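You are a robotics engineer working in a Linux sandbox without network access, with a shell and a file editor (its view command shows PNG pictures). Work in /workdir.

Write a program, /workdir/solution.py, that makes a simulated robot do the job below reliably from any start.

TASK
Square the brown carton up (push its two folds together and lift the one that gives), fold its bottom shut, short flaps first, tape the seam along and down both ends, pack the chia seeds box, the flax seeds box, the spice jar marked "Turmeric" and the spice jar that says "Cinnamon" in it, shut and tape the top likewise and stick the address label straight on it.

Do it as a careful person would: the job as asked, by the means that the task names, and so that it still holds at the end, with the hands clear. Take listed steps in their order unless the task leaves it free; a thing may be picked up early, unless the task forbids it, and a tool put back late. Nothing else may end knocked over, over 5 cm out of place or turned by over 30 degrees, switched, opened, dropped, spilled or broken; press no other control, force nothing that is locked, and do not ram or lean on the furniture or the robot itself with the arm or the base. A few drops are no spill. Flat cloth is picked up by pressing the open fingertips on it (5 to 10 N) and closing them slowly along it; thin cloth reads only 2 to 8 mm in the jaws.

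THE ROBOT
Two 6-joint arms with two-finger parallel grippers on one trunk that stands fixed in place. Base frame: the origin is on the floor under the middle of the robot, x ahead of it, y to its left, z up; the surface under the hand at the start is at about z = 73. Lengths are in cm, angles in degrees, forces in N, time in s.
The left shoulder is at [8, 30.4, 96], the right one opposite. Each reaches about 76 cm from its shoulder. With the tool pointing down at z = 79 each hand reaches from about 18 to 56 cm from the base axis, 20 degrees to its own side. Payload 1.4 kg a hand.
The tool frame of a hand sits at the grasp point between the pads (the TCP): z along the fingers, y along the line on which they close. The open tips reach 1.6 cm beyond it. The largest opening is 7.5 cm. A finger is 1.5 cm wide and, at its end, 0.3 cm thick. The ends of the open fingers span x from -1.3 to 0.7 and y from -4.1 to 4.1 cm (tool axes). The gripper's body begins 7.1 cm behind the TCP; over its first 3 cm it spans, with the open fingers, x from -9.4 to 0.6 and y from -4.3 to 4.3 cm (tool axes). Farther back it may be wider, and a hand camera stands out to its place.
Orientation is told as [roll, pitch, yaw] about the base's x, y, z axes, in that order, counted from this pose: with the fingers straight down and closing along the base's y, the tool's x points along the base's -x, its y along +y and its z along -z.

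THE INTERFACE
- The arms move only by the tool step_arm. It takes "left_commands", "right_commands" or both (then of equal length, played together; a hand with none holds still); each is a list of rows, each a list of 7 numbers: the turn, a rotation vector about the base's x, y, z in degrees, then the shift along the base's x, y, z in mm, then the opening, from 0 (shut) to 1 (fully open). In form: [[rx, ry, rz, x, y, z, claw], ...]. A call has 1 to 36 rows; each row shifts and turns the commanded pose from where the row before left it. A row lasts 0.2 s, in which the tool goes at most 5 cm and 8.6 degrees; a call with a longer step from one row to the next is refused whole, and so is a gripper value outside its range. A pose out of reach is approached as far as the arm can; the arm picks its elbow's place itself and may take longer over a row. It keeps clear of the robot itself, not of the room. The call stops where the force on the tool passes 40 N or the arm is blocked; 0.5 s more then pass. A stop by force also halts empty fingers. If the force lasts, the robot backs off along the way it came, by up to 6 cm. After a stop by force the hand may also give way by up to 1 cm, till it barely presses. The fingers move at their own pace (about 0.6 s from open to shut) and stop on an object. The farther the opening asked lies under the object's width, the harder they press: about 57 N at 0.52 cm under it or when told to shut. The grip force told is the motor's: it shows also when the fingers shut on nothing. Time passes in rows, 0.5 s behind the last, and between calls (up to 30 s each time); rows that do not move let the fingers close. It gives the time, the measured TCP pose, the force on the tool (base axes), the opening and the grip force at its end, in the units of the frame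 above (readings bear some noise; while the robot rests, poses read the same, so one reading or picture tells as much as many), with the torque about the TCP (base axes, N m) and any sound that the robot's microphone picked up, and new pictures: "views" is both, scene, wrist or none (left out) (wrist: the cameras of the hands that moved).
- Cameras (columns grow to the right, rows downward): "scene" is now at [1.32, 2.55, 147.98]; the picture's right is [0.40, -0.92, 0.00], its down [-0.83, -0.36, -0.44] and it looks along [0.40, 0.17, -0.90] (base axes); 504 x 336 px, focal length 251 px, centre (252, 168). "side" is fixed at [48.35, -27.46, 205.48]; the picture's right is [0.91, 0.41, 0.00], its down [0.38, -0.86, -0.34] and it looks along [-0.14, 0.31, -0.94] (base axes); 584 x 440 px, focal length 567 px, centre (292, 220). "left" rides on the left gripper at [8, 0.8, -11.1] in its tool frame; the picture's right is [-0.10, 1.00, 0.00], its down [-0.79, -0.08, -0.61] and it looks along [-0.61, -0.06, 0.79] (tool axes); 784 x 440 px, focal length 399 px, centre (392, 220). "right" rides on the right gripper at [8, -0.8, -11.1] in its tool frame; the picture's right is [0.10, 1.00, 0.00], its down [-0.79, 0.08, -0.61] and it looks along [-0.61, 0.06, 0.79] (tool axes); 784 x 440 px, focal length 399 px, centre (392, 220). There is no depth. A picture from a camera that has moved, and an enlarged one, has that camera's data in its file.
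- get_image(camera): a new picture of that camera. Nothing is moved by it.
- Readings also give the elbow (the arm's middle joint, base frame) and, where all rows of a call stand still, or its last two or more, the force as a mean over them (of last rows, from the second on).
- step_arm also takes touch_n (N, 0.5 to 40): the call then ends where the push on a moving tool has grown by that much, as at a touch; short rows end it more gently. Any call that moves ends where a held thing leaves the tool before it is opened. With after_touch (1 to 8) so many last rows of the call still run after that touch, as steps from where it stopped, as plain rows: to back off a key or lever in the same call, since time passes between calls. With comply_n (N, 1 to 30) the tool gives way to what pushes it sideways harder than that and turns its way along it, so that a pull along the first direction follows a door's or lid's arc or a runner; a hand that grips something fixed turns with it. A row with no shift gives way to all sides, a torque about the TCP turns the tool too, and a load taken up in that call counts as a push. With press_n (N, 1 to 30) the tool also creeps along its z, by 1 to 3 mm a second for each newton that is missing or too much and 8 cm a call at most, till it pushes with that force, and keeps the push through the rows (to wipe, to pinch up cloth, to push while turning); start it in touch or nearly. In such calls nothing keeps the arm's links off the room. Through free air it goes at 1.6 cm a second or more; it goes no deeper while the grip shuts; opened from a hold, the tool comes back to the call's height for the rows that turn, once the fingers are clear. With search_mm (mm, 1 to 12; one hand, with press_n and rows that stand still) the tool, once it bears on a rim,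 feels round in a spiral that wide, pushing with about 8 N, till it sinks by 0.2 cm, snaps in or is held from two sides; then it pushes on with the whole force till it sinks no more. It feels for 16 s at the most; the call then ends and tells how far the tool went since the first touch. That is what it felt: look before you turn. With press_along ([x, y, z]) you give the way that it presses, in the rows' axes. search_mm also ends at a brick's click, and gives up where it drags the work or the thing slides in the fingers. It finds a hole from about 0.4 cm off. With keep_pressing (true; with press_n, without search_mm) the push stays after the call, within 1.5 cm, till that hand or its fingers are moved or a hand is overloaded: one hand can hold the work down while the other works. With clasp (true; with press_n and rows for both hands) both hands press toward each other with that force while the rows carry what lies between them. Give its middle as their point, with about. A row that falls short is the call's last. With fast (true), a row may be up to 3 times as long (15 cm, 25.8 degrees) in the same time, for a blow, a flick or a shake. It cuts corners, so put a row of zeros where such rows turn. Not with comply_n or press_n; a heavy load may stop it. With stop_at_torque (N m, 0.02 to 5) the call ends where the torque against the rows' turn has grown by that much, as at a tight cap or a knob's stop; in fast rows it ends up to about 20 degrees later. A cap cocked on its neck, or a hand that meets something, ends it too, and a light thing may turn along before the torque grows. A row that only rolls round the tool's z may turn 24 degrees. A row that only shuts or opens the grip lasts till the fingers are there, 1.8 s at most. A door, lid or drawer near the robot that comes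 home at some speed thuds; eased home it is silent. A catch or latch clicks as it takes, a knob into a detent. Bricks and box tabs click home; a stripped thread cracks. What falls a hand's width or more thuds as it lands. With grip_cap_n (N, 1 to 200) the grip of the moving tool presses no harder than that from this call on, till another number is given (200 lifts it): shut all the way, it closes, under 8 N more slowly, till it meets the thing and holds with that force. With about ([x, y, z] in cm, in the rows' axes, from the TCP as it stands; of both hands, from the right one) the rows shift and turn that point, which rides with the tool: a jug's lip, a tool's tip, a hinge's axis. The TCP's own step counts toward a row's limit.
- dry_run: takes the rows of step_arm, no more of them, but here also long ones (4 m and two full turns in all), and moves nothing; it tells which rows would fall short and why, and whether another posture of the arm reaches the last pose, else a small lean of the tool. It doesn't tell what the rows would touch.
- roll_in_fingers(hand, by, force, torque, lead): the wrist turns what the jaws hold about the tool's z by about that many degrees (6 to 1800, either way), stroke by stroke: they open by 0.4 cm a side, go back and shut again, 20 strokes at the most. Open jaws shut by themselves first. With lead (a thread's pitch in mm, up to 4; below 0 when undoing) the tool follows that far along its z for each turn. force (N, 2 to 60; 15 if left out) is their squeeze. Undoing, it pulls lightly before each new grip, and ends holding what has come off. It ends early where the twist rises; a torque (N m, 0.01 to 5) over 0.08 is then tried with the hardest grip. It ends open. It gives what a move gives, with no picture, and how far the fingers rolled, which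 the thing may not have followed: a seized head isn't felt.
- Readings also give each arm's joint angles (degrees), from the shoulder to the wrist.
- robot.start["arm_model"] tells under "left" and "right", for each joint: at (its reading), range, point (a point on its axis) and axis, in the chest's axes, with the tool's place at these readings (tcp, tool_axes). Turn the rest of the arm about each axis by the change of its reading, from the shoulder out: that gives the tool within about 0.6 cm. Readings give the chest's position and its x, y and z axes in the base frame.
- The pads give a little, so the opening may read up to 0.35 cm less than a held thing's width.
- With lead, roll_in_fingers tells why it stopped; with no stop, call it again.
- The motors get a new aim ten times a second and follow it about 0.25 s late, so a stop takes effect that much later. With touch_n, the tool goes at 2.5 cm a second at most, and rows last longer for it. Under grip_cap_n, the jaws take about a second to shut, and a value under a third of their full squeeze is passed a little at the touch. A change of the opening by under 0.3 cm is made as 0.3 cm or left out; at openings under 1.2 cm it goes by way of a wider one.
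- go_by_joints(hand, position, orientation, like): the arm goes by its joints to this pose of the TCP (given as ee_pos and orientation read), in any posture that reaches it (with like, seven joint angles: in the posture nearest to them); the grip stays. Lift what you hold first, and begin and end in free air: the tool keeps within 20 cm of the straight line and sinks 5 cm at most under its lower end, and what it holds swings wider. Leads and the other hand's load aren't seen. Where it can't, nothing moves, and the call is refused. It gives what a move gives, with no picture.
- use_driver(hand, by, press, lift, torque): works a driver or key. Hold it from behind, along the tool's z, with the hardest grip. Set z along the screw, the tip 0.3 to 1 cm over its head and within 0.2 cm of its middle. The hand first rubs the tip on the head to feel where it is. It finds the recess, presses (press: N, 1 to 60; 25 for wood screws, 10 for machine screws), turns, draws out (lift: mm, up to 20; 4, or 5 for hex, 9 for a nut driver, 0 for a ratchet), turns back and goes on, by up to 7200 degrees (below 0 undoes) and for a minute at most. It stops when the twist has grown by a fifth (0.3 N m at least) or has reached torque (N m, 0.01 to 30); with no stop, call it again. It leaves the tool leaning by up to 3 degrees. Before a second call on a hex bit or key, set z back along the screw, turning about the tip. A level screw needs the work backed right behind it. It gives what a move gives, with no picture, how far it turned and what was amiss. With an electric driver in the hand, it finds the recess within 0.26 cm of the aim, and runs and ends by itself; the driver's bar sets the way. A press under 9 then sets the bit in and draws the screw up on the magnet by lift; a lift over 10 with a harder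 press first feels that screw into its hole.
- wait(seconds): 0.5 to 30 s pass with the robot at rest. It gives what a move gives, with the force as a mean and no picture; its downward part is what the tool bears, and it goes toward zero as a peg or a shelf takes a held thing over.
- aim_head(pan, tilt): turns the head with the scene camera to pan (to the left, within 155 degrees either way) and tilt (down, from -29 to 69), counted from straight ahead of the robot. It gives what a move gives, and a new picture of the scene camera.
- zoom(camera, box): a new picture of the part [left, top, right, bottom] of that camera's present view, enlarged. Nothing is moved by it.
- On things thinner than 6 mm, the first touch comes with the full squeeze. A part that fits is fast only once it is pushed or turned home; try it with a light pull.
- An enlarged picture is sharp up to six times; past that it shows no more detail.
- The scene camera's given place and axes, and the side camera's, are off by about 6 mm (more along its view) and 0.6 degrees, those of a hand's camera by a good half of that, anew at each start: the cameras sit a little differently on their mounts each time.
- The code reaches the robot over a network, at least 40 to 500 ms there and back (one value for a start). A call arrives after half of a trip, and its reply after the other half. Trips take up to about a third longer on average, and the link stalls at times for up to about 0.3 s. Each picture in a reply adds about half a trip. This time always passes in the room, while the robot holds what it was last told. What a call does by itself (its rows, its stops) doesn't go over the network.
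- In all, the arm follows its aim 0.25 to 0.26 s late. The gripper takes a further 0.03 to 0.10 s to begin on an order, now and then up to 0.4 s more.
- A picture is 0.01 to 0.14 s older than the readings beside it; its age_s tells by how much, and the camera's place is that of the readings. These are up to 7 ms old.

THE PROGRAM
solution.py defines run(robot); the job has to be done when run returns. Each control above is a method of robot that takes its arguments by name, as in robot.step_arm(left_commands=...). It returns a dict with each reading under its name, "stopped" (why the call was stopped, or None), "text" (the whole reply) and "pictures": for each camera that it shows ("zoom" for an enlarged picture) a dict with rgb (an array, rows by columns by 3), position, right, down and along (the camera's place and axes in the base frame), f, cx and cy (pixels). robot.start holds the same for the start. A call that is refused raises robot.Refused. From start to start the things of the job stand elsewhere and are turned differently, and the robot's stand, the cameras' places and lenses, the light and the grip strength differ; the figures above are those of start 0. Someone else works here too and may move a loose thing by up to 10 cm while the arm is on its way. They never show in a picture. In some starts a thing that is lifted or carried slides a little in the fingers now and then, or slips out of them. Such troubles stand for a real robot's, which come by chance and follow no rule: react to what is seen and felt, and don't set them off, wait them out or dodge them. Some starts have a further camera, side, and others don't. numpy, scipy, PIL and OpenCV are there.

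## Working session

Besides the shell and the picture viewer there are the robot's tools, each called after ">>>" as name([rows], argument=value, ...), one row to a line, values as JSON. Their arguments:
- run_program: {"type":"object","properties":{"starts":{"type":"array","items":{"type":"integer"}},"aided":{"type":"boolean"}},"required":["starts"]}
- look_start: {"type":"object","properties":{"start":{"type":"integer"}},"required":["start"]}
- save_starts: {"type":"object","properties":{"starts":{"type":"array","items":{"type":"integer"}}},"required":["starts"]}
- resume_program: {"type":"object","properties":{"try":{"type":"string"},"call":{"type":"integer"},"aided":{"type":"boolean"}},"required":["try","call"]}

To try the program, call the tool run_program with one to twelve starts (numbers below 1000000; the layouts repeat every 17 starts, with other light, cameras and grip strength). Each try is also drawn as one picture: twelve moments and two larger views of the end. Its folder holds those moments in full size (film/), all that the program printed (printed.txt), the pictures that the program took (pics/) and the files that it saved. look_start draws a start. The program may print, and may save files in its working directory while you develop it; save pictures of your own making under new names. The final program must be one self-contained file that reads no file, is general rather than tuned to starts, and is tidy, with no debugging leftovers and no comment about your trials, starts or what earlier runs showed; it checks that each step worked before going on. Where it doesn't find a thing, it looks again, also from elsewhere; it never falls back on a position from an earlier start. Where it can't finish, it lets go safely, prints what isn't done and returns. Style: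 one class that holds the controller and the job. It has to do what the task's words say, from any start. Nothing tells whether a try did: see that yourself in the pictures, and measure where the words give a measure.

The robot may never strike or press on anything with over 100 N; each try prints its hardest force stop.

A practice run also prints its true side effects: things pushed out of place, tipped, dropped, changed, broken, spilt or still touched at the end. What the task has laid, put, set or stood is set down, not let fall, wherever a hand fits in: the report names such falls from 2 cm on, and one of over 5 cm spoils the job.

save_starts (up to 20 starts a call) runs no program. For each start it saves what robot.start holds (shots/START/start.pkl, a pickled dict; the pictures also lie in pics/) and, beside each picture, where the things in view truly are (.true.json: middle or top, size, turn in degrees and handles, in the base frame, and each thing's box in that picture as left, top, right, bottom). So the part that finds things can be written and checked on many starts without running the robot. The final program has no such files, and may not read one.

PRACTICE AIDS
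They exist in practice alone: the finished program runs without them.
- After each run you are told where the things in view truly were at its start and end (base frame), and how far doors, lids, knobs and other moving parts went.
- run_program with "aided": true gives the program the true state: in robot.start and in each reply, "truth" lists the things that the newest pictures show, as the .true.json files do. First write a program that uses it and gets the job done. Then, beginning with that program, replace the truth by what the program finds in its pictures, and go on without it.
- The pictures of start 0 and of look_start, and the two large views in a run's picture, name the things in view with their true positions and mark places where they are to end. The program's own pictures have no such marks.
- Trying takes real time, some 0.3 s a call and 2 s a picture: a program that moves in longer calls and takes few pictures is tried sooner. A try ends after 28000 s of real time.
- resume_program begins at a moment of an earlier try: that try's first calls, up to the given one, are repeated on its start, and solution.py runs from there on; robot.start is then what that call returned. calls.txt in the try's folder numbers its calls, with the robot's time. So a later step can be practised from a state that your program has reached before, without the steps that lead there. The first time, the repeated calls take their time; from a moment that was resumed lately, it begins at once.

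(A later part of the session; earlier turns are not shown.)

```bash
cd /workdir && cat lib.py mk last tools/mock.py
```

```text
import numpy as np, json, math, re
from scipy.spatial.transform import Rotation as Ro
np.set_printoptions(precision=2,suppress=True,linewidth=160)
DOWN=np.diag([-1.,1.,-1.])
X,Y,Z=np.eye(3)
def unit(v):
    v=np.asarray(v,float); return v/np.linalg.norm(v)
def rot(axis,deg): return Ro.from_rotvec(unit(axis)*math.radians(deg)).as_matrix()
def rpy(o): return Ro.from_euler('xyz',o,degrees=True).as_matrix()@DOWN
def torpy(R): return Ro.from_matrix(R@DOWN).as_euler('xyz',degrees=True)
def frame(z,x=None,y=None):
    z=unit(z)
    if x is not None:
        x=np.asarray(x,float); x=unit(x-z*(x@z)); y=np.cross(z,x)
    else:
        y=np.asarray(y,float); y=unit(y-z*(y@z)); x=np.cross(y,z)
    return np.c_[x,y,z]
LO=np.array([-148,-88,2,-88,2,-118.]);HI=np.array([173,118,175,88,178,118.])
def ik(h,p,R):
    """joint angles (6) and the margin to the limits in degrees; None where out of reach"""
    sg=1 if h=='left' else -1
    w5=np.asarray(p,float)-16.63*R[:,2]-4.4*R[:,0]-np.array([6,30*sg,96.])
    az=math.atan2(w5[1],w5[0]); e=np.array([math.cos(az),math.sin(az),0]); n=np.cross(Z,e)
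    z=R[:,2]; d=z-n*(z@n)
    if np.linalg.norm(d)<1e-6: return None,-99
    d=unit(d); w4=w5-7.4*d; r=w4@e-2; hz=w4[2]
    L1,L2=26.4,math.hypot(24.5,6); D=math.hypot(r,hz)
    if D>L1+L2-1e-6 or D<2: return None,-(D-L1-L2)*5-10
    a=math.acos((L1*L1+D*D-L2*L2)/(2*L1*D)); up=math.atan2(hz,r)+a
    el=np.array([L1*math.cos(up),L1*math.sin(up)]); fo=math.atan2(hz-el[1],r-el[0])-math.atan2(6,24.5)
    q2=90-math.degrees(up); q3=90-math.degrees(fo)-q2
    q4=(math.degrees(fo-math.atan2(d[2],d@e))+180)%360-180
    side=math.degrees(math.asin(np.clip(z@n,-1,1)))
    x0=np.cross(n,d); y0=np.cross(z,x0)
    roll=math.degrees(math.atan2(R[:,0]@y0,R[:,0]@x0))
    q=np.array([-sg*math.degrees(az),q2,q3,q4,90+sg*side,-sg*roll])
    return q,float(min((q-LO).min(),(HI-q).min(),(L1+L2-D)*10))
def px(p,P):
    d=np.asarray(P,float)-p['position']; z=d@p['along']
    return np.stack([p['cx']+p['f']*(d@p['right'])/z, p['cy']+p['f']*(d@p['down'])/z],-1)
PT=np.array([[6,0,91.91],[8,0,96],[8,0,122.4],[32.5,0,128.4],[39.9,0,128.4],[43.43,0,128.4]]); Q0=np.array([0,0,90,0,90,0.])
def chain(h,q):
    sg=1 if h=='left' else -1
    A=np.array([[0,0,-sg],[0,1,0],[0,1,0],[0,1,0],[0,0,sg],[-sg,0,0.]]); P=PT+[0,30*sg,0]
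    R=np.eye(3);t=np.zeros(3); ax=[];pt=[]; Rs=Ro.from_rotvec(A*(q-Q0)[:,None],degrees=True).as_matrix()
    for i in range(6):
        ax.append(R@A[i]); pt.append(R@P[i]+t); t=t+R@(P[i]-Rs[i]@P[i]); R=R@Rs[i]
    return R@np.array([56.53,30*sg,124.])+t, R@np.array([[0,0,1],[0,1,0],[-1,0,0.]]),np.array(ax),np.array(pt)
def grav(h,q):
    p,R,ax,pt=chain(h,q)
    ms=[(1,(pt[1]+pt[2])/2,1.47),(2,(pt[2]+pt[3])/2,.98),(3,(pt[3]+pt[4])/2,.47),(4,pt[4],.4),(5,p-10*R[:,2]-3.5*R[:,0],.7)]
    return np.array([sum(ax[j]@np.cross(c-pt[j],[0,0,-9.81*m])/100 for k,c,m in ms if k>=j) for j in range(6)])
CAL={'left':dict(off=np.array([-0.37,1.91,2.41,-0.42,-1.38,-2.58]),g=np.array([0,-.03,-.44,.59,-.1,0]),base=np.array([.43,.25,.77])),
     'right':dict(off=np.array([-.41,-.75,.11,-3.73,-1.92,2.02]),g=np.array([0,.05,.02,.07,.1,0]),base=np.array([-1.27,-.24,.07]))}
KP=np.array([80,80,80,10,10,10.])
STATE=None
class Bot:
    def __init__(s,robot):
        s.r=robot; s.last=robot.start; s.cmd={}; s.grip={}; s.n=0; s.cal=CAL; s.states={}; s.mem={}; s.ff={h:np.zeros(6) for h in CAL}; s.log=[]
        for h in('left','right'):
            s.cmd[h]=s.pose(h); s.grip[h]=min(1,s.last[h+'_gripper_width']/7.49)
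        if STATE:
            s.n=STATE['n']; s.grip=STATE['grip']; s.cmd={h:(np.array(v[0]),np.array(v[1])) for h,v in STATE['cmd'].items()}; s.mem=STATE['mem']; s.ff={h:np.array(v) for h,v in STATE.get('ff',s.ff).items()}
    def save(s):
        s.states[s.n]=dict(n=s.n,ff={h:v.tolist() for h,v in s.ff.items()},grip=dict(s.grip),cmd={h:[v[0].tolist(),v[1].tolist()] for h,v in s.cmd.items()},mem=json.loads(json.dumps(s.mem,default=lambda a:a.tolist())))
        json.dump(s.states,open('states.json','w'))
    def totrue(s,h,p,R):
        q=ik(h,p,R)[0]; c=s.cal[h]
        if q is None: q=np.delete(s.last[h+'_joint angles'],2)
        p,R=chain(h,q+c['off']+c['g']*grav(h,q))[:2]; return p+c['base'],R
    def joints(s,h,p,R):
        c=s.cal[h]; q=ik(h,p-c['base'],R)[0]
        if q is None: return None,-99
        q=q-c['off']; q=q-c['g']*grav(h,q); return q,min((q-LO).min(),(HI-q).min())
    def toread(s,h,p,R,F=None):
        q,m=s.joints(h,p,R)
        if h in s.mem.get('load',{}):
            w,c=s.mem['load'][h]; c=np.array(c); F=(np.zeros(6) if F is None else F)+np.r_[w*Z,np.cross(R@c,w*Z)/100]
        if m>=-4 and F is not None and np.any(F):
            P,_,ax,pt=chain(h,q); q=q+np.degrees((np.cross(ax,P-pt)@F[:3]/100+ax@F[3:])/KP); m=min((q-LO).min(),(HI-q).min())
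        if m<-4: raise Exception(f'unreachable {h} {p} z={R[:,2]} x={R[:,0]} {q}')
        return chain(h,np.clip(q,LO+.3,HI-.3))[:2]
    def pose(s,h): return s.totrue(h,np.array(s.last[h+'_ee_pos'],float), rpy(s.last[h+'_orientation']))
    def force(s,h): return np.array(s.last[h+'_contact_force'])
    def call(s,name,**k):
        s.save(); r=getattr(s.r,name)(**k); s.n+=1
        if 'left_ee_pos' in r: s.last=r
        if 'truth' in r: s.tr=r['truth']
        return r
    def show(s,tag='',hands=('left','right')):
        s.save(); t=f"[{s.n}] {tag}"
        f=lambda v:' '.join('%.1f'%x for x in v)
        for h in hands:
            p,R=s.pose(h); c,C=s.cmd[h]
            s.log.append(dict(h=h,qc=ik(h,*s.toread(h,c,C,s.ff[h]))[0].tolist(),q=ik(h,s.last[h+'_ee_pos'],rpy(s.last[h+'_orientation']))[0].tolist(),F=s.last[h+'_contact_force'],T=s.last[h+'_ft_torque'])); json.dump(s.log,open('log.json','w'))
            t+=f" |{h[0]} p {f(p)} dp {f(p-c)} dR {np.degrees(Ro.from_matrix(R@C.T).magnitude()):.0f} F {f(s.force(h))} w {s.last[h+'_gripper_width']}"
        if s.last['stopped']: t+=' STOP '+str(s.last['stopped']).replace('the force on the tool changed by as much as was asked; the commanded pose now lies on the row\'s line, as far along as the tool got','touch')
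        for l in s.last['text'].split('\n'):
            if not l.startswith(('left_','right_','clock','chest','head','left joints','right joints','stopped')): t+=' // '+l
        print(t)
    def path(s,paths,fstep=2.5,step=3.,turn=7.,grip=None,hold=0,**k):
        """paths: hand -> list of (p,R), equal lengths"""
        cur={h:(*s.cmd[h],s.ff[h]) for h in paths}; trace={h:[] for h in paths}; first=dict(cur)
        if grip: s.grip.update(grip)
        for i in range(len(next(iter(paths.values())))):
            n=1; to={}
            for h in paths:
                w=paths[h][i]; F=cur[h][2] if len(w)<3 or w[2] is None else np.r_[w[2],np.zeros(6-len(w[2]))]
                to[h]=(np.array(w[0],float),w[1],F); rv=Ro.from_matrix(w[1]@cur[h][1].T).as_rotvec(degrees=True); dF=np.linalg.norm((F-cur[h][2])*[1,1,1,4,4,4])
                n=max(n,math.ceil(np.linalg.norm(w[0]-cur[h][0])/step+dF/fstep-1e-6),math.ceil(np.linalg.norm(rv)/turn+dF/5-1e-6))
            for h in paths:
                (a,A,f),(p,R,F)=cur[h],to[h]; rv=Ro.from_matrix(R@A.T).as_rotvec(degrees=True)
                trace[h]+=[(a+(p-a)*t,Ro.from_rotvec(rv*t,degrees=True).as_matrix()@A,f+(F-f)*t) for t in np.arange(1,n+1)/n]
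                cur[h]=to[h]
        rows={}
        for h in paths:
            trace[h]+=[cur[h]]*hold; rd=[s.toread(h,*t) for t in [first[h]]+trace[h]]
            rows[h]=[[*map(float,Ro.from_matrix(b[1]@a[1].T).as_rotvec(degrees=True).round(5)),*map(float,((b[0]-a[0])*10).round(4)),float(s.grip[h])] for a,b in zip(rd,rd[1:])]
        N=len(next(iter(rows.values()))); views=k.pop('views',None)
        for a in range(0,N,36):
            kk=dict(k)
            if views and a+36>=N: kk['views']=views
            r=s.call('step_arm',**{h+'_commands':rows[h][a:a+36] for h in paths},**kk)
            short=r['stopped'] or 'out of reach' in r['text'] or 'press_n' in k
            m=re.search(r'row (\d+)',str(r['stopped']))
            for h in paths:
                if m and 'on the row' in r['stopped']:
                    i=a+int(m[1])-1; A=trace[h][i-1] if i else s.cmd[h]; B=trace[h][i]; d=B[0]-A[0]
                    s.cmd[h]=(A[0]+d*((s.pose(h)[0]-A[0])@d)/(d@d+1e-9),B[1])
                elif short: s.cmd[h]=s.pose(h); s.ff[h]=np.zeros(6)
                else: t=trace[h][min(N,a+36)-1]; s.cmd[h]=t[:2]; s.ff[h]=t[2]
            if short: break
        return r
    def go(s,h,p=None,R=None,g=None,F=None,**k):
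        p=s.cmd[h][0] if p is None else np.array(p,float); R=s.cmd[h][1] if R is None else R
        return s.path({h:[(p,R,F)]},grip=None if g is None else {h:g},**k)
    def carry(s,h,w,c):
        p,R=s.cmd[h]; F=np.r_[w*Z,np.cross(R@c,w*Z)/100]; s.go(h,F=F); s.ff[h]=np.zeros(6); s.mem['load']={h:(w,np.array(c))}
    def by(s,h,d,**k): return s.go(h,s.cmd[h][0]+d,**k)
    def jump(s,h,p,R):
        a,A=s.toread(h,np.array(p,float),R)
        r=s.call('go_by_joints',hand=h,position=[float(v) for v in a],orientation=[float(v) for v in torpy(A)])
        s.cmd[h]=(np.array(p,float),R); return r
    def swing(s,h,p,R,**k):
        q0=s.joints(h,*s.cmd[h])[0]; q1=s.joints(h,p,R)[0]; N=math.ceil(abs(q1-q0).max()/4)
        return s.path({h:[s.totrue(h,*chain(h,q0+(q1-q0)*t)[:2]) for t in np.arange(1,N)/N]+[(p,R)]},**k)
    def zoom(s,cam,pic,P,half):
        u,v=px(pic,P); H,W=pic['rgb'].shape[:2]; hv=half*H/W
        u=np.clip(u,half,W-half); v=np.clip(v,hv,H-hv)
        return s.call('zoom',camera=cam,box=[int(u-half),int(v-hv),int(u+half),int(v+hv)])['pictures']['zoom']
    def snap(s,P,half=85,cam='scene'):
        if not hasattr(s,'pic'): s.pic={}
        if cam not in s.pic: s.pic[cam]=s.call('get_image',camera=cam)['pictures'][cam]
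        return s.zoom(cam,s.pic[cam],P,half)
    def truth(s,name): return [t for t in s.tr if t['name']==name]
    def carton(s):
        print(' ',' '.join((t['name'][13:].replace('bottom','B').replace('top','T').replace(' flap','').replace(' wall','W').replace(' ','')+'=%.0f'%t['now'] if 'now' in t else f"C={t['centre']} yaw {t['yaw']} tilt {t['tilt']}") for t in sorted(s.tr,key=lambda t:t['name']) if t['name'].startswith('brown') and 'inside' not in t['name'] and ('now' not in t or abs(t['now'])>1.5) and not t['name'].endswith(('back wall','left wall'))))
CAMP={'left':np.array([8,.8,-11.1]),'right':np.array([8,-.8,-11.1])}
CAMA={'left':unit([-.61,-.06,.79]),'right':unit([-.61,.06,.79])}
def lookpose(h,target,along,up,dist,lift=12):
    """tool pose whose camera sees target from dist, lift degrees above the picture's centre"""
    a=rot(Y,lift)@CAMA[h]
    R=frame(along,x=up)@frame(a,x=X).T
    return np.array(target,float)-unit(along)*dist-R@CAMP[h],R
def near(b,h,pts,R,margin=4):
    """the orientation nearest to R in which the fingertip reaches all points"""
    rng=np.random.default_rng(0); rv=rng.normal(size=(1500,3)); rv*=(np.linspace(0,45,1500)/np.linalg.norm(rv,axis=1))[:,None]
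    for v in rv:
        Q=Ro.from_rotvec(v,degrees=True).as_matrix()@R
        if all(b.joints(h,P-1.6*Q[:,2],Q)[1]>margin and ik(h,P-1.6*Q[:,2],Q)[1]>margin for P in pts):
            if np.any(v): print('  near',h,v)
            return Q
    raise Exception(f'no pose {h} {pts}')
def tipof(b,h): return b.pose(h)[0]+1.6*b.pose(h)[1][:,2]
def walls(b,tag=''):
    b.call('get_image',camera='scene'); print(f'[{b.n}]',tag,*[str(np.round(v,1)).replace('  ',' ') for v in (tipof(b,'left'),tipof(b,'right'),b.force('left'),b.force('right'))],end=''); b.carton()
SG={'left':-1,'right':1}; H=list(SG)
def S(a): return math.sin(math.radians(a))
def C(a): return math.cos(math.radians(a))
def tipw(R,T,F=(0,0,0)):
    F=np.array(F,float); return T-1.6*R[:,2],R,np.r_[F,np.cross(1.6*R[:,2],F)/100]
def servo(b,steps,R,gain=.6,cap=1.5):
    """steps: list of {hand:(tip,force)}"""
    cor=b.mem.setdefault('cor',{})
    for st in steps:
        b.path({h:[tipw(R[h],T+np.array(cor.get(h,0*Z)),F)] for h,(T,F) in st.items()},step=1.2,hold=1)
        for h,(T,F) in st.items():
            v=np.array(cor.get(h,0*Z))+gain*(T-tipof(b,h)); cor[h]=v*min(1,cap/np.linalg.norm(v))
ROLLER=np.array([14.3,-5.2,0])
def gunpose(b,e,P,g=0,F=(0,0,0)):
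    gR=np.array(b.mem['gR']); gp=np.array(b.mem['gp'])
    Gw=rot(np.cross(-Z,-e),g)@np.c_[-Z,e,np.cross(-Z,e)]
    R=Gw@gR.T; p=P-Gw@ROLLER-R@gp; F=np.array(F,float); return p,R,np.r_[F,np.cross(P-p,F)/100]
def rol(b):
    p,R=b.pose('right'); return p+R@(np.array(b.mem['gp'])+np.array(b.mem['gR'])@ROLLER)
def noise(b): return [l for l in b.last['text'].split('\n') if not l.startswith(('left_','right_','clock','chest','head','left joints','right joints','stopped'))]
#!/usr/bin/env python3
"""mk file.py [run_dir call]: builds solution.py, with the saved state of that call"""
import sys,json,py_compile
s=open('/workdir/lib.py').read()
if len(sys.argv)>2:
    st=json.load(open(f'/workdir/runs/{sys.argv[2]}/states.json'))[sys.argv[3]]
    s=s.replace('STATE=None','STATE='+repr(st))
open('/workdir/solution.py','w').write(s+open(sys.argv[1]).read()); py_compile.compile('/workdir/solution.py',doraise=True)
import subprocess; subprocess.run(['python3','/workdir/tools/mock.py'])
#!/bin/sh
# montage of the last run's pictures: last pattern cols scale
cd /workdir; R=$(ls -dt runs/* | head -1); rm -f view/a.png; python3 tools/mont.py view/a.png ${2:-4} ${3:-.8} $(ls $R/pics/*${1:-zoom}*.png); echo $R
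"""runs solution.py against a robot that only follows its commands (finds reach errors)"""
import runpy,os,numpy as np,io,contextlib,sys,traceback
os.makedirs('/tmp/mock',exist_ok=True); os.chdir('/tmp/mock')
g=runpy.run_path('/workdir/solution.py'); G=g['run'].__globals__; Ro=g['Ro']
class M:
    def __init__(s):
        s.P={'left':(np.array([28.66,36.22,102.4]),g['DOWN']),'right':(np.array([27.15,2.67,95.66]),g['DOWN'])}; s.w={'left':7.49,'right':7.49}; s.start=s.rep()
    def rep(s):
        r={'stopped':None,'text':'','truth':[],'pictures':{k:dict(rgb=np.zeros((336,504,3)),position=np.array([0,0,150.]),right=-g['Y'],down=-g['X'],along=-g['Z'],f=251,cx=252,cy=168) for k in ('scene','zoom','left','right')}}
        for h,(p,R) in s.P.items(): r.update({h+'_ee_pos':p,h+'_orientation':g['torpy'](R),h+'_contact_force':[0,0,0],h+'_ft_torque':[0,0,0],h+'_gripper_width':s.w[h],h+'_joint angles':np.zeros(7)})
        return r
    def step_arm(s,**k):
        for h in s.P:
            for r in k.get(h+'_commands',[]):
                if np.linalg.norm(r[:3])>8.6 or np.linalg.norm(r[3:6])>50: print('LONG ROW',h,r,file=sys.stderr)
                p,R=s.P[h]; s.P[h]=(p+np.array(r[3:6])/10,Ro.from_rotvec(r[:3],degrees=True).as_matrix()@R); s.w[h]=7.49*r[6]
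        return s.rep()
    def __getattr__(s,n): return lambda **k:s.rep()
m=M(); B=G['Bot']; i0=B.__init__
def init(s,r):
    i0(s,r)
    for h in m.P: m.P[h]=s.toread(h,*s.cmd[h],s.ff[h])
    s.last=m.rep()
B.__init__=init
try:
    with contextlib.redirect_stdout(sys.stdout if os.environ.get("V") else io.StringIO()): g['run'](m)
    print('mock ok')
except Exception: print(''.join(l for l in traceback.format_exc().splitlines(True)[3:] if '^^' not in l)[-900:])
```

```bash
cd /workdir && cat tools/cal1.py tools/cal3.py tools/ortho.py tools/mont.py; cat shots/3/pics/000_scene.true.json | head -c 3500
```

```text
import sys,glob,os; sys.path.insert(0,'/workdir/tools')
from ortho import *
from scipy.optimize import least_squares
run=sys.argv[1]
log=json.load(open(run+'/log.json'))
zs=[loadpic(f) for f in sorted(glob.glob(run+'/pics/*zoom.png'))]
ws=[loadpic(f) for f in sorted(glob.glob(run+'/pics/*_right.png'))[1:]+sorted(glob.glob(run+'/pics/*_left.png'))[1:]]
x0,x1,y0,y1,res=28,80,-62,30,10
def hp(a,m):
    g=np.log(cv2.cvtColor(a,cv2.COLOR_RGB2GRAY).astype(np.float32)+10); m=m.astype(np.float32)
    def bl(s): return cv2.GaussianBlur(g*m,(0,0),s)/(cv2.GaussianBlur(m,(0,0),s)+1e-6)
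    d=(bl(1)-bl(5))*m
    return np.tanh(d/0.05)
ref=0;W=0
for z in zs:
    a=ortho(z,x0,x1,y0,y1,73.5,res); m=cv2.erode((a.sum(2)>0).astype(np.uint8),np.ones((5,5)))>0
    ref=ref+hp(a,m); W=W+m
ref=(ref/np.maximum(W,1)).astype(np.float32); RM=W>0
# heights
xs=np.arange(x1,x0,-1/res); ys=np.arange(y1,y0,-1/res); GX,GY=np.meshgrid(xs,ys,indexing='ij')
def inside(c,size,yaw,pad=0):
    e=np.array([math.cos(math.radians(yaw)),math.sin(math.radians(yaw))]); u=(GX-c[0])*e[0]+(GY-c[1])*e[1]; v=-(GX-c[0])*e[1]+(GY-c[1])*e[0]
    return (abs(u)<size[0]/2+pad)&(abs(v)<size[1]/2+pad)
H=np.full(GX.shape,73.); H[inside([47.7,-20.9],[31,22.6],-86,.5)]=74.1
H[inside([47.9,12.4],[24,35],-80,.5)]=73.85;H[inside([48.9,-50.4],[24,35],-89,.5)]=73.85
bad=inside([47.9,12.4],[24,35],-80,-2)|inside([48.9,-50.4],[24,35],-89,-2)|((GX>62)&(GY>-8))|(GX<29.5)
def hit(p,uv,z):
    d=p['along']+np.outer((uv[:,0]-p['cx'])/p['f'],p['right'])+np.outer((uv[:,1]-p['cy'])/p['f'],p['down'])
    return p['position']+d*((z-p['position'][2])/d[:,2])[:,None]
def moved(p,v):
    R=Ro.from_rotvec(v[3:],degrees=True).as_matrix(); q=dict(p)
    q['position']=p['position']+v[:3]
    for k in('right','down','along'): q[k]=R@p[k]
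    return q
out=[]
for w,L in zip(ws,log[1:]):
    fm=np.ones((440,784),np.uint8)*255
    cv2.fillPoly(fm,[np.array([[280,145],[312,145],[305,330],[485,330],[485,150],[520,150],[705,350],[705,440],[65,440],[65,360]])],0)
    v=np.zeros(6)
    for it,(S,half) in enumerate(((45,45),(25,35),(8,25),(5,20))):
        q=moved(w,v); a=ortho(q,x0,x1,y0,y1,73.5,res); m=ortho({**q,'rgb':fm},x0,x1,y0,y1,73.5,res)>250
        G=np.stack([GX,GY,H],-1)-q['position']; m&=(G@q['along']>0)&(np.linalg.norm(G,axis=-1)<55)
        img=hp(a,m); A=[];B=[]
        for i in range(half+S,img.shape[0]-half-S,half):
            for j in range(half+S,img.shape[1]-half-S,half):
                sl=np.s_[i-half:i+half,j-half:j+half]
                if m[sl].mean()<.85 or RM[sl].mean()<.9 or bad[sl].mean()>.15: continue
                c=cv2.matchTemplate(ref[i-half-S:i+half+S,j-half-S:j+half+S],img[sl],cv2.TM_CCOEFF_NORMED)
                _,mx,_,(u,t)=cv2.minMaxLoc(c)
                if mx<.4 or min(u,t)==0 or max(u,t)==2*S: continue
                du=(c[t,u-1]-c[t,u+1])/(2*(c[t,u-1]-2*mx+c[t,u+1]));dt=(c[t-1,u]-c[t+1,u])/(2*(c[t-1,u]-2*mx+c[t+1,u]))
                Pr=np.array([GX[i,j]-(t+dt-S)/res,GY[i,j]-(u+du-S)/res,73.5]); hc=zs[0]['position']; h=H[i+t-S,j+u-S]
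                A.append(hc+(Pr-hc)*(h-hc[2])/(73.5-hc[2])); B.append(px(q,[GX[i,j],GY[i,j],73.5]))
        if len(A)<5: break
        A=np.array(A);B=np.array(B)
        f=lambda v:np.r_[((hit(moved(w,v),B,A[:,2])-A)[:,:2]).ravel(),v[:3]*.01,v[3:]*.004]
        for sc in ((1,.3) if it<2 else (.1,)): v=least_squares(f,v,loss='cauchy',f_scale=sc).x
    e=np.linalg.norm(f(v)[:-6].reshape(-1,2),axis=1) if len(A)>=5 else np.array([9])
    R=Ro.from_rotvec(v[3:],degrees=True).as_matrix(); p=np.array(L['p']); T=rpy(L['o'])
    dp=w['position']+v[:3]+R@(p-w['position'])-p
    print(L['h'][0],np.delete(L['q'],2).round(0),'n',len(A),'med %.2f'%np.median(e),'dTCP',dp,'rot',v[3:].round(1),'tool',(T.T@v[3:]).round(1))
    out.append(dict(L,dp=list(dp),rv=list(v[3:]),n=len(A),med=float(np.median(e)),A=np.array(A).tolist(),B=np.array(B).tolist(),pic={k:np.array(x).tolist() for k,x in w.items() if k!='rgb'}))
json.dump(out,open(run+'/fit.json','w'))
import sys,glob,os; sys.path.insert(0,'/workdir/tools')
from ortho import *
from scipy.optimize import least_squares
PT=np.array([[6,0,91.91],[8,0,96],[8,0,122.4],[32.5,0,128.4],[39.9,0,128.4],[43.43,0,128.4]]); Q0=np.array([0,0,90,0,90,0.])
def chain(h,q):
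    sg=1 if h=='left' else -1
    A=np.array([[0,0,-sg],[0,1,0],[0,1,0],[0,1,0],[0,0,sg],[-sg,0,0.]]); P=PT+[0,30*sg,0]
    R=np.eye(3);t=np.zeros(3); ax=[];pt=[]
    for i in range(6):
        ax.append(R@A[i]); pt.append(R@P[i]+t)
        Ri=Ro.from_rotvec(A[i]*(q[i]-Q0[i]),degrees=True).as_matrix(); t=t+R@(P[i]-Ri@P[i]); R=R@Ri
    return R@np.array([56.53,30*sg,124.])+t, R@np.array([[0,0,1],[0,1,0],[-1,0,0.]]),np.array(ax),np.array(pt)
def grav(h,q):
    p,R,ax,pt=chain(h,q)
    ms=[(1,(pt[1]+pt[2])/2,1.47),(2,(pt[2]+pt[3])/2,.98),(3,(pt[3]+pt[4])/2,.47),(4,pt[4],.4),(5,p-10*R[:,2]-3.5*R[:,0],.7)]
    return np.array([sum(ax[j]@np.cross(c-pt[j],[0,0,-9.81*m])/100 for k,c,m in ms if k>=j) for j in range(6)])
def hit(p,uv,z):
    d=p['along']+np.outer((uv[:,0]-p['cx'])/p['f'],p['right'])+np.outer((uv[:,1]-p['cy'])/p['f'],p['down'])
    return p['position']+d*((z-p['position'][2])/d[:,2])[:,None]
KN={'runs/007_start3':[([51.5,-18,74.15],[.6,0,0]),([43,-18.5,74.15],[.7,0,0]),([53,-36,74.15],[.7,.08,0]),([51,-5,74.15],[.55,-.05,0])],
'runs/007_start20':[([51.5,-18,74.15],[.6,-1.25,0]),([43,-18.5,74.15],[.7,-1.1,0]),([53,-36,74.15],[.55,-1.15,0]),([51,-5,74.15],[.65,-1.25,0])]}
if __name__=='__main__':
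  for run in sys.argv[1:]:
    D=[d for d in json.load(open(run+'/fit.json')) if d['med']<.1 and d['n']>100]
    head=loadpic(sorted(glob.glob(run+'/pics/*zoom.png'))[0])
    for d in D:
        d['A']=np.array(d['A'])[::2];d['B']=np.array(d['B'])[::2]; d['q']=ik(d['h'],d['p'],rpy(d['o']))[0]; d['g']=grav(d['h'],d['q'])
    def res(v,use,ret=False):
        out=[];info=[]
        Rh=Ro.from_rotvec(v[3:6],degrees=True).as_matrix(); hc=head['position']+v[:3]
        for d in D:
            w=v[6:36] if d['h']=='left' else v[36:66]
            p0,R0,_,_=chain(d['h'],d['q']); p,R,_,_=chain(d['h'],d['q']+w[:6]+w[12:18]*d['g']+w[24:30]*np.tanh(d['g']/.05)); p=p+w[18:21]; R=Ro.from_rotvec(w[21:24],degrees=True).as_matrix()@R
            c={k:np.array(x) for k,x in d['pic'].items()}; M=R@Ro.from_rotvec(w[9:12],degrees=True).as_matrix()@R0.T
            c['position']=p+R@(R0.T@(c['position']-p0)+w[6:9])
            for k in('right','down','along'): c[k]=M@c[k]
            ray=(d['A']-head['position'])@Rh.T; A=hc+ray*((d['A'][:,2]-hc[2])/ray[:,2])[:,None]
            e=(hit(c,d['B'],A[:,2])-A)[:,:2]; out.append(e.ravel()); info.append((d['h'][0],np.median(np.linalg.norm(e,axis=1)),p-p0))
        for K,dK in KN[run]:
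            ray=(np.array(K)+dK-head['position'])@Rh.T; out.append((hc+ray*((K[2]-hc[2])/ray[2])-K)[:2]*20)
        return info if ret else np.concatenate(out)
    for name,sg in dict(grav=[5]*6+[.3]*3+[.35]*3+[1]*6+[0]*12,both=[5]*6+[.3]*3+[.35]*3+[1]*6+[2]*3+[0]*9).items():
        S=np.array([.6]*6+sg*2); I=S>0
        def full(u): v=np.zeros(66); v[I]=u*S[I]; return v
        r=least_squares(lambda u:np.r_[res(full(u),0),u*.3],np.zeros(I.sum()),loss='soft_l1',f_scale=.15,max_nfev=25)
        v=full(r.x); info=res(v,0,True)
        print(run,name,'med',np.array([i[1] for i in info]))
        print('  head',v[:6])
        for w in (v[6:36],v[36:]): print('  off',w[:6],'cam',w[6:12],'grav',w[12:18],'base',w[18:21],)
import sys; sys.path.insert(0,'/workdir')
from lib import *
import pickle, cv2
from PIL import Image
def loadpic(f):
    d=json.load(open(f.replace('.png','.json')))
    d={k:(np.array(v) if isinstance(v,list) else v) for k,v in d.items()}
    d['rgb']=np.array(Image.open(f).convert('RGB')); return d
def ortho(p,x0,x1,y0,y1,z,res):
    xs=np.arange(x1,x0,-1/res); ys=np.arange(y1,y0,-1/res)
    G=np.stack(list(np.meshgrid(xs,ys,indexing='ij'))+[np.full((len(xs),len(ys)),z)],-1)
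    uv=px(p,G).astype(np.float32)-.5
    return cv2.remap(p['rgb'],uv[...,0],uv[...,1],cv2.INTER_LINEAR)
if __name__=='__main__':
    out=[]
    for s in range(17):
        d=pickle.load(open(f'shots/{s}/start.pkl','rb'))['pictures']
        a=ortho(d['side'],10,85,-75,60,73.3,3.3); b=ortho(d['scene'],10,85,-75,60,73.3,3.3)
        m=a.sum(2)==0; a[m]=b[m]
        for x in range(20,85,20): cv2.line(a,(0,int((85-x)*3.3)),(a.shape[1],int((85-x)*3.3)),(0,255,255),1)
        for y in range(-60,60,30): cv2.line(a,(int((60-y)*3.3),0),(int((60-y)*3.3),a.shape[0]),(0,255,255),1)
        cv2.putText(a,str(s),(2,20),0,.7,(255,0,255),2)
        out.append(a)
    out+= [0*a]*3
    Image.fromarray(np.vstack([np.hstack(out[i:i+4]) for i in range(0,20,4)])).save('view/a.png')
import sys
from PIL import Image, ImageDraw
def montage(files, out, cols, scale=1.0, labels=None):
    ims=[Image.open(f).convert('RGB') for f in files]
    ims=[i.resize((int(i.width*scale),int(i.height*scale)), Image.LANCZOS) for i in ims]
    w=max(i.width for i in ims); h=max(i.height for i in ims)
    rows=(len(ims)+cols-1)//cols
    M=Image.new('RGB',(w*cols,h*rows))
    for k,i in enumerate(ims):
        d=ImageDraw.Draw(i); t=labels[k] if labels else '/'.join(files[k].split('/')[-3:]).replace('/pics','')
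        d.rectangle([0,0,6*len(t)+4,12],fill=(0,0,0)); d.text((2,0),t,fill=(255,255,0))
        M.paste(i,((k%cols)*w,(k//cols)*h))
    M.save(out)
if __name__=='__main__':
    montage(sys.argv[4:], sys.argv[1], int(sys.argv[2]), float(sys.argv[3]))
{"time_s": 0.0, "things": [{"name": "brown carton", "centre": [47.2, -14.4, 73.2], "size": [18.0, 9.6, 0.4], "yaw": -86.0, "tilt": 0, "foot_top_z": [73.0, 73.3]}, {"name": "chia seeds box", "centre": [43.1, 16.8, 77.2], "size": [5.6, 3.6, 7.4], "yaw": -76.0, "tilt": 0, "foot_top_z": [73.5, 80.9], "box": [192, 162, 213, 185]}, {"name": "brown carton inside", "top": [43.0, -14.6, 79.8], "size": [16.8, 11.8], "yaw": -86.0}, {"name": "flax seeds box", "centre": [45.0, 6.3, 77.2], "size": [5.6, 3.6, 7.4], "yaw": -85.0, "tilt": 0, "foot_top_z": [73.5, 80.9], "box": [227, 158, 245, 180]}, {"name": "spice jar", "centre": [34.7, 15.1, 77.0], "size": [4.3, 4.3, 7.0], "yaw": -70.0, "tilt": 0, "foot_top_z": [73.5, 80.5], "box": [198, 194, 214, 209]}, {"name": "spice jar", "centre": [36.6, 4.7, 77.0], "size": [4.3, 4.3, 7.0], "yaw": -88.0, "tilt": 0, "foot_top_z": [73.5, 80.5], "box": [233, 190, 247, 204]}, {"name": "address label", "centre": [53.9, 13.5, 81.0], "size": [5.8, 9.0, 0.0], "yaw": -80.0, "tilt": 0, "foot_top_z": [80.9, 81.1], "box": [206, 127, 226, 152]}, {"name": "lid", "centre": [34.7, 15.1, 79.9], "size": [3.9, 3.9, 1.8], "yaw": -70.0, "tilt": 0, "foot_top_z": [79.0, 80.8], "box": [197, 187, 211, 201]}, {"name": "lid", "centre": [36.6, 4.7, 79.9], "size": [3.9, 3.9, 1.8], "yaw": -88.0, "tilt": 0, "foot_top_z": [79.0, 80.8], "box": [233, 182, 246, 196]}, {"name": "brown carton left bottom flap", "centre": [39.3, -12.3, 73.8], "handles": [[37.0, -14.6, 73.9]], "moves": "turns", "axis": [0.06, -1.0, 0.03], "pivot": [42.7, -12.1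, 73.8], "now": 0.0, "shut_open": [90.0, 0.0], "box": [274, 181, 316, 202]}, {"name": "brown carton front bottom flap", "centre": [39.1, -14.9, 73.2], "handles": [[36.5, -12.1, 73.2]], "moves": "turns", "axis": [-0.06, 1.0, 0.0], "pivot": [42.4, -14.7, 73.2], "now": 0.0, "shut_open": [90.0, 0.0], "box": [274, 183, 331, 203]}, {"name": "parcel parts tray", "centre": [47.9, 12.4, 73.4], "size": [24.0, 35.0, 0.9], "yaw": -80.0, "tilt": 0, "foot_top_z": [73.0, 73.9], "box": [183, 124, 263, 221]}, {"name": "brown carton left wall", "centre": [47.1, -11.9, 73.8], "moves": "turns", "axis": [-1.0, -0.06, 0.0], "pivot": [47.5, -18.4, 73.8], "now": 2.0, "shut_open": [90.0, 0.0], "box": [271, 158, 313, 183]}, {"name": "brown carton back bottom flap", "centre": [39.9, -27.8, 74.0], "handles": [[37.6, -30.9, 74.0]], "moves": "turns", "axis": [0.06, -1.0, 0.0], "pivot": [43.2, -27.6, 74.0], "now": 0.0, "shut_open": [90.0, 0.0], "box": [314, 180, 373, 201]}, {"name": "label feeder", "centre": [57.7, 14.1, 77.2], "size": [12.0, 11.8, 7.5], "yaw": -80.0, "tilt": 0, "foot_top_z": [73.5, 81.0], "box": [196, 116, 235, 157]}, {"name": "brown carton back wall", "centre": [48.0, -27.3, 74.0], "moves": "turns", "axis": [-1.0, -0.06, 0.0], "pivot": [48.6, -36.3, 73.8], "now": 178.0, "shut_open": [90.0, 0.0], "box": [311, 155, 369, 183]}]}
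```

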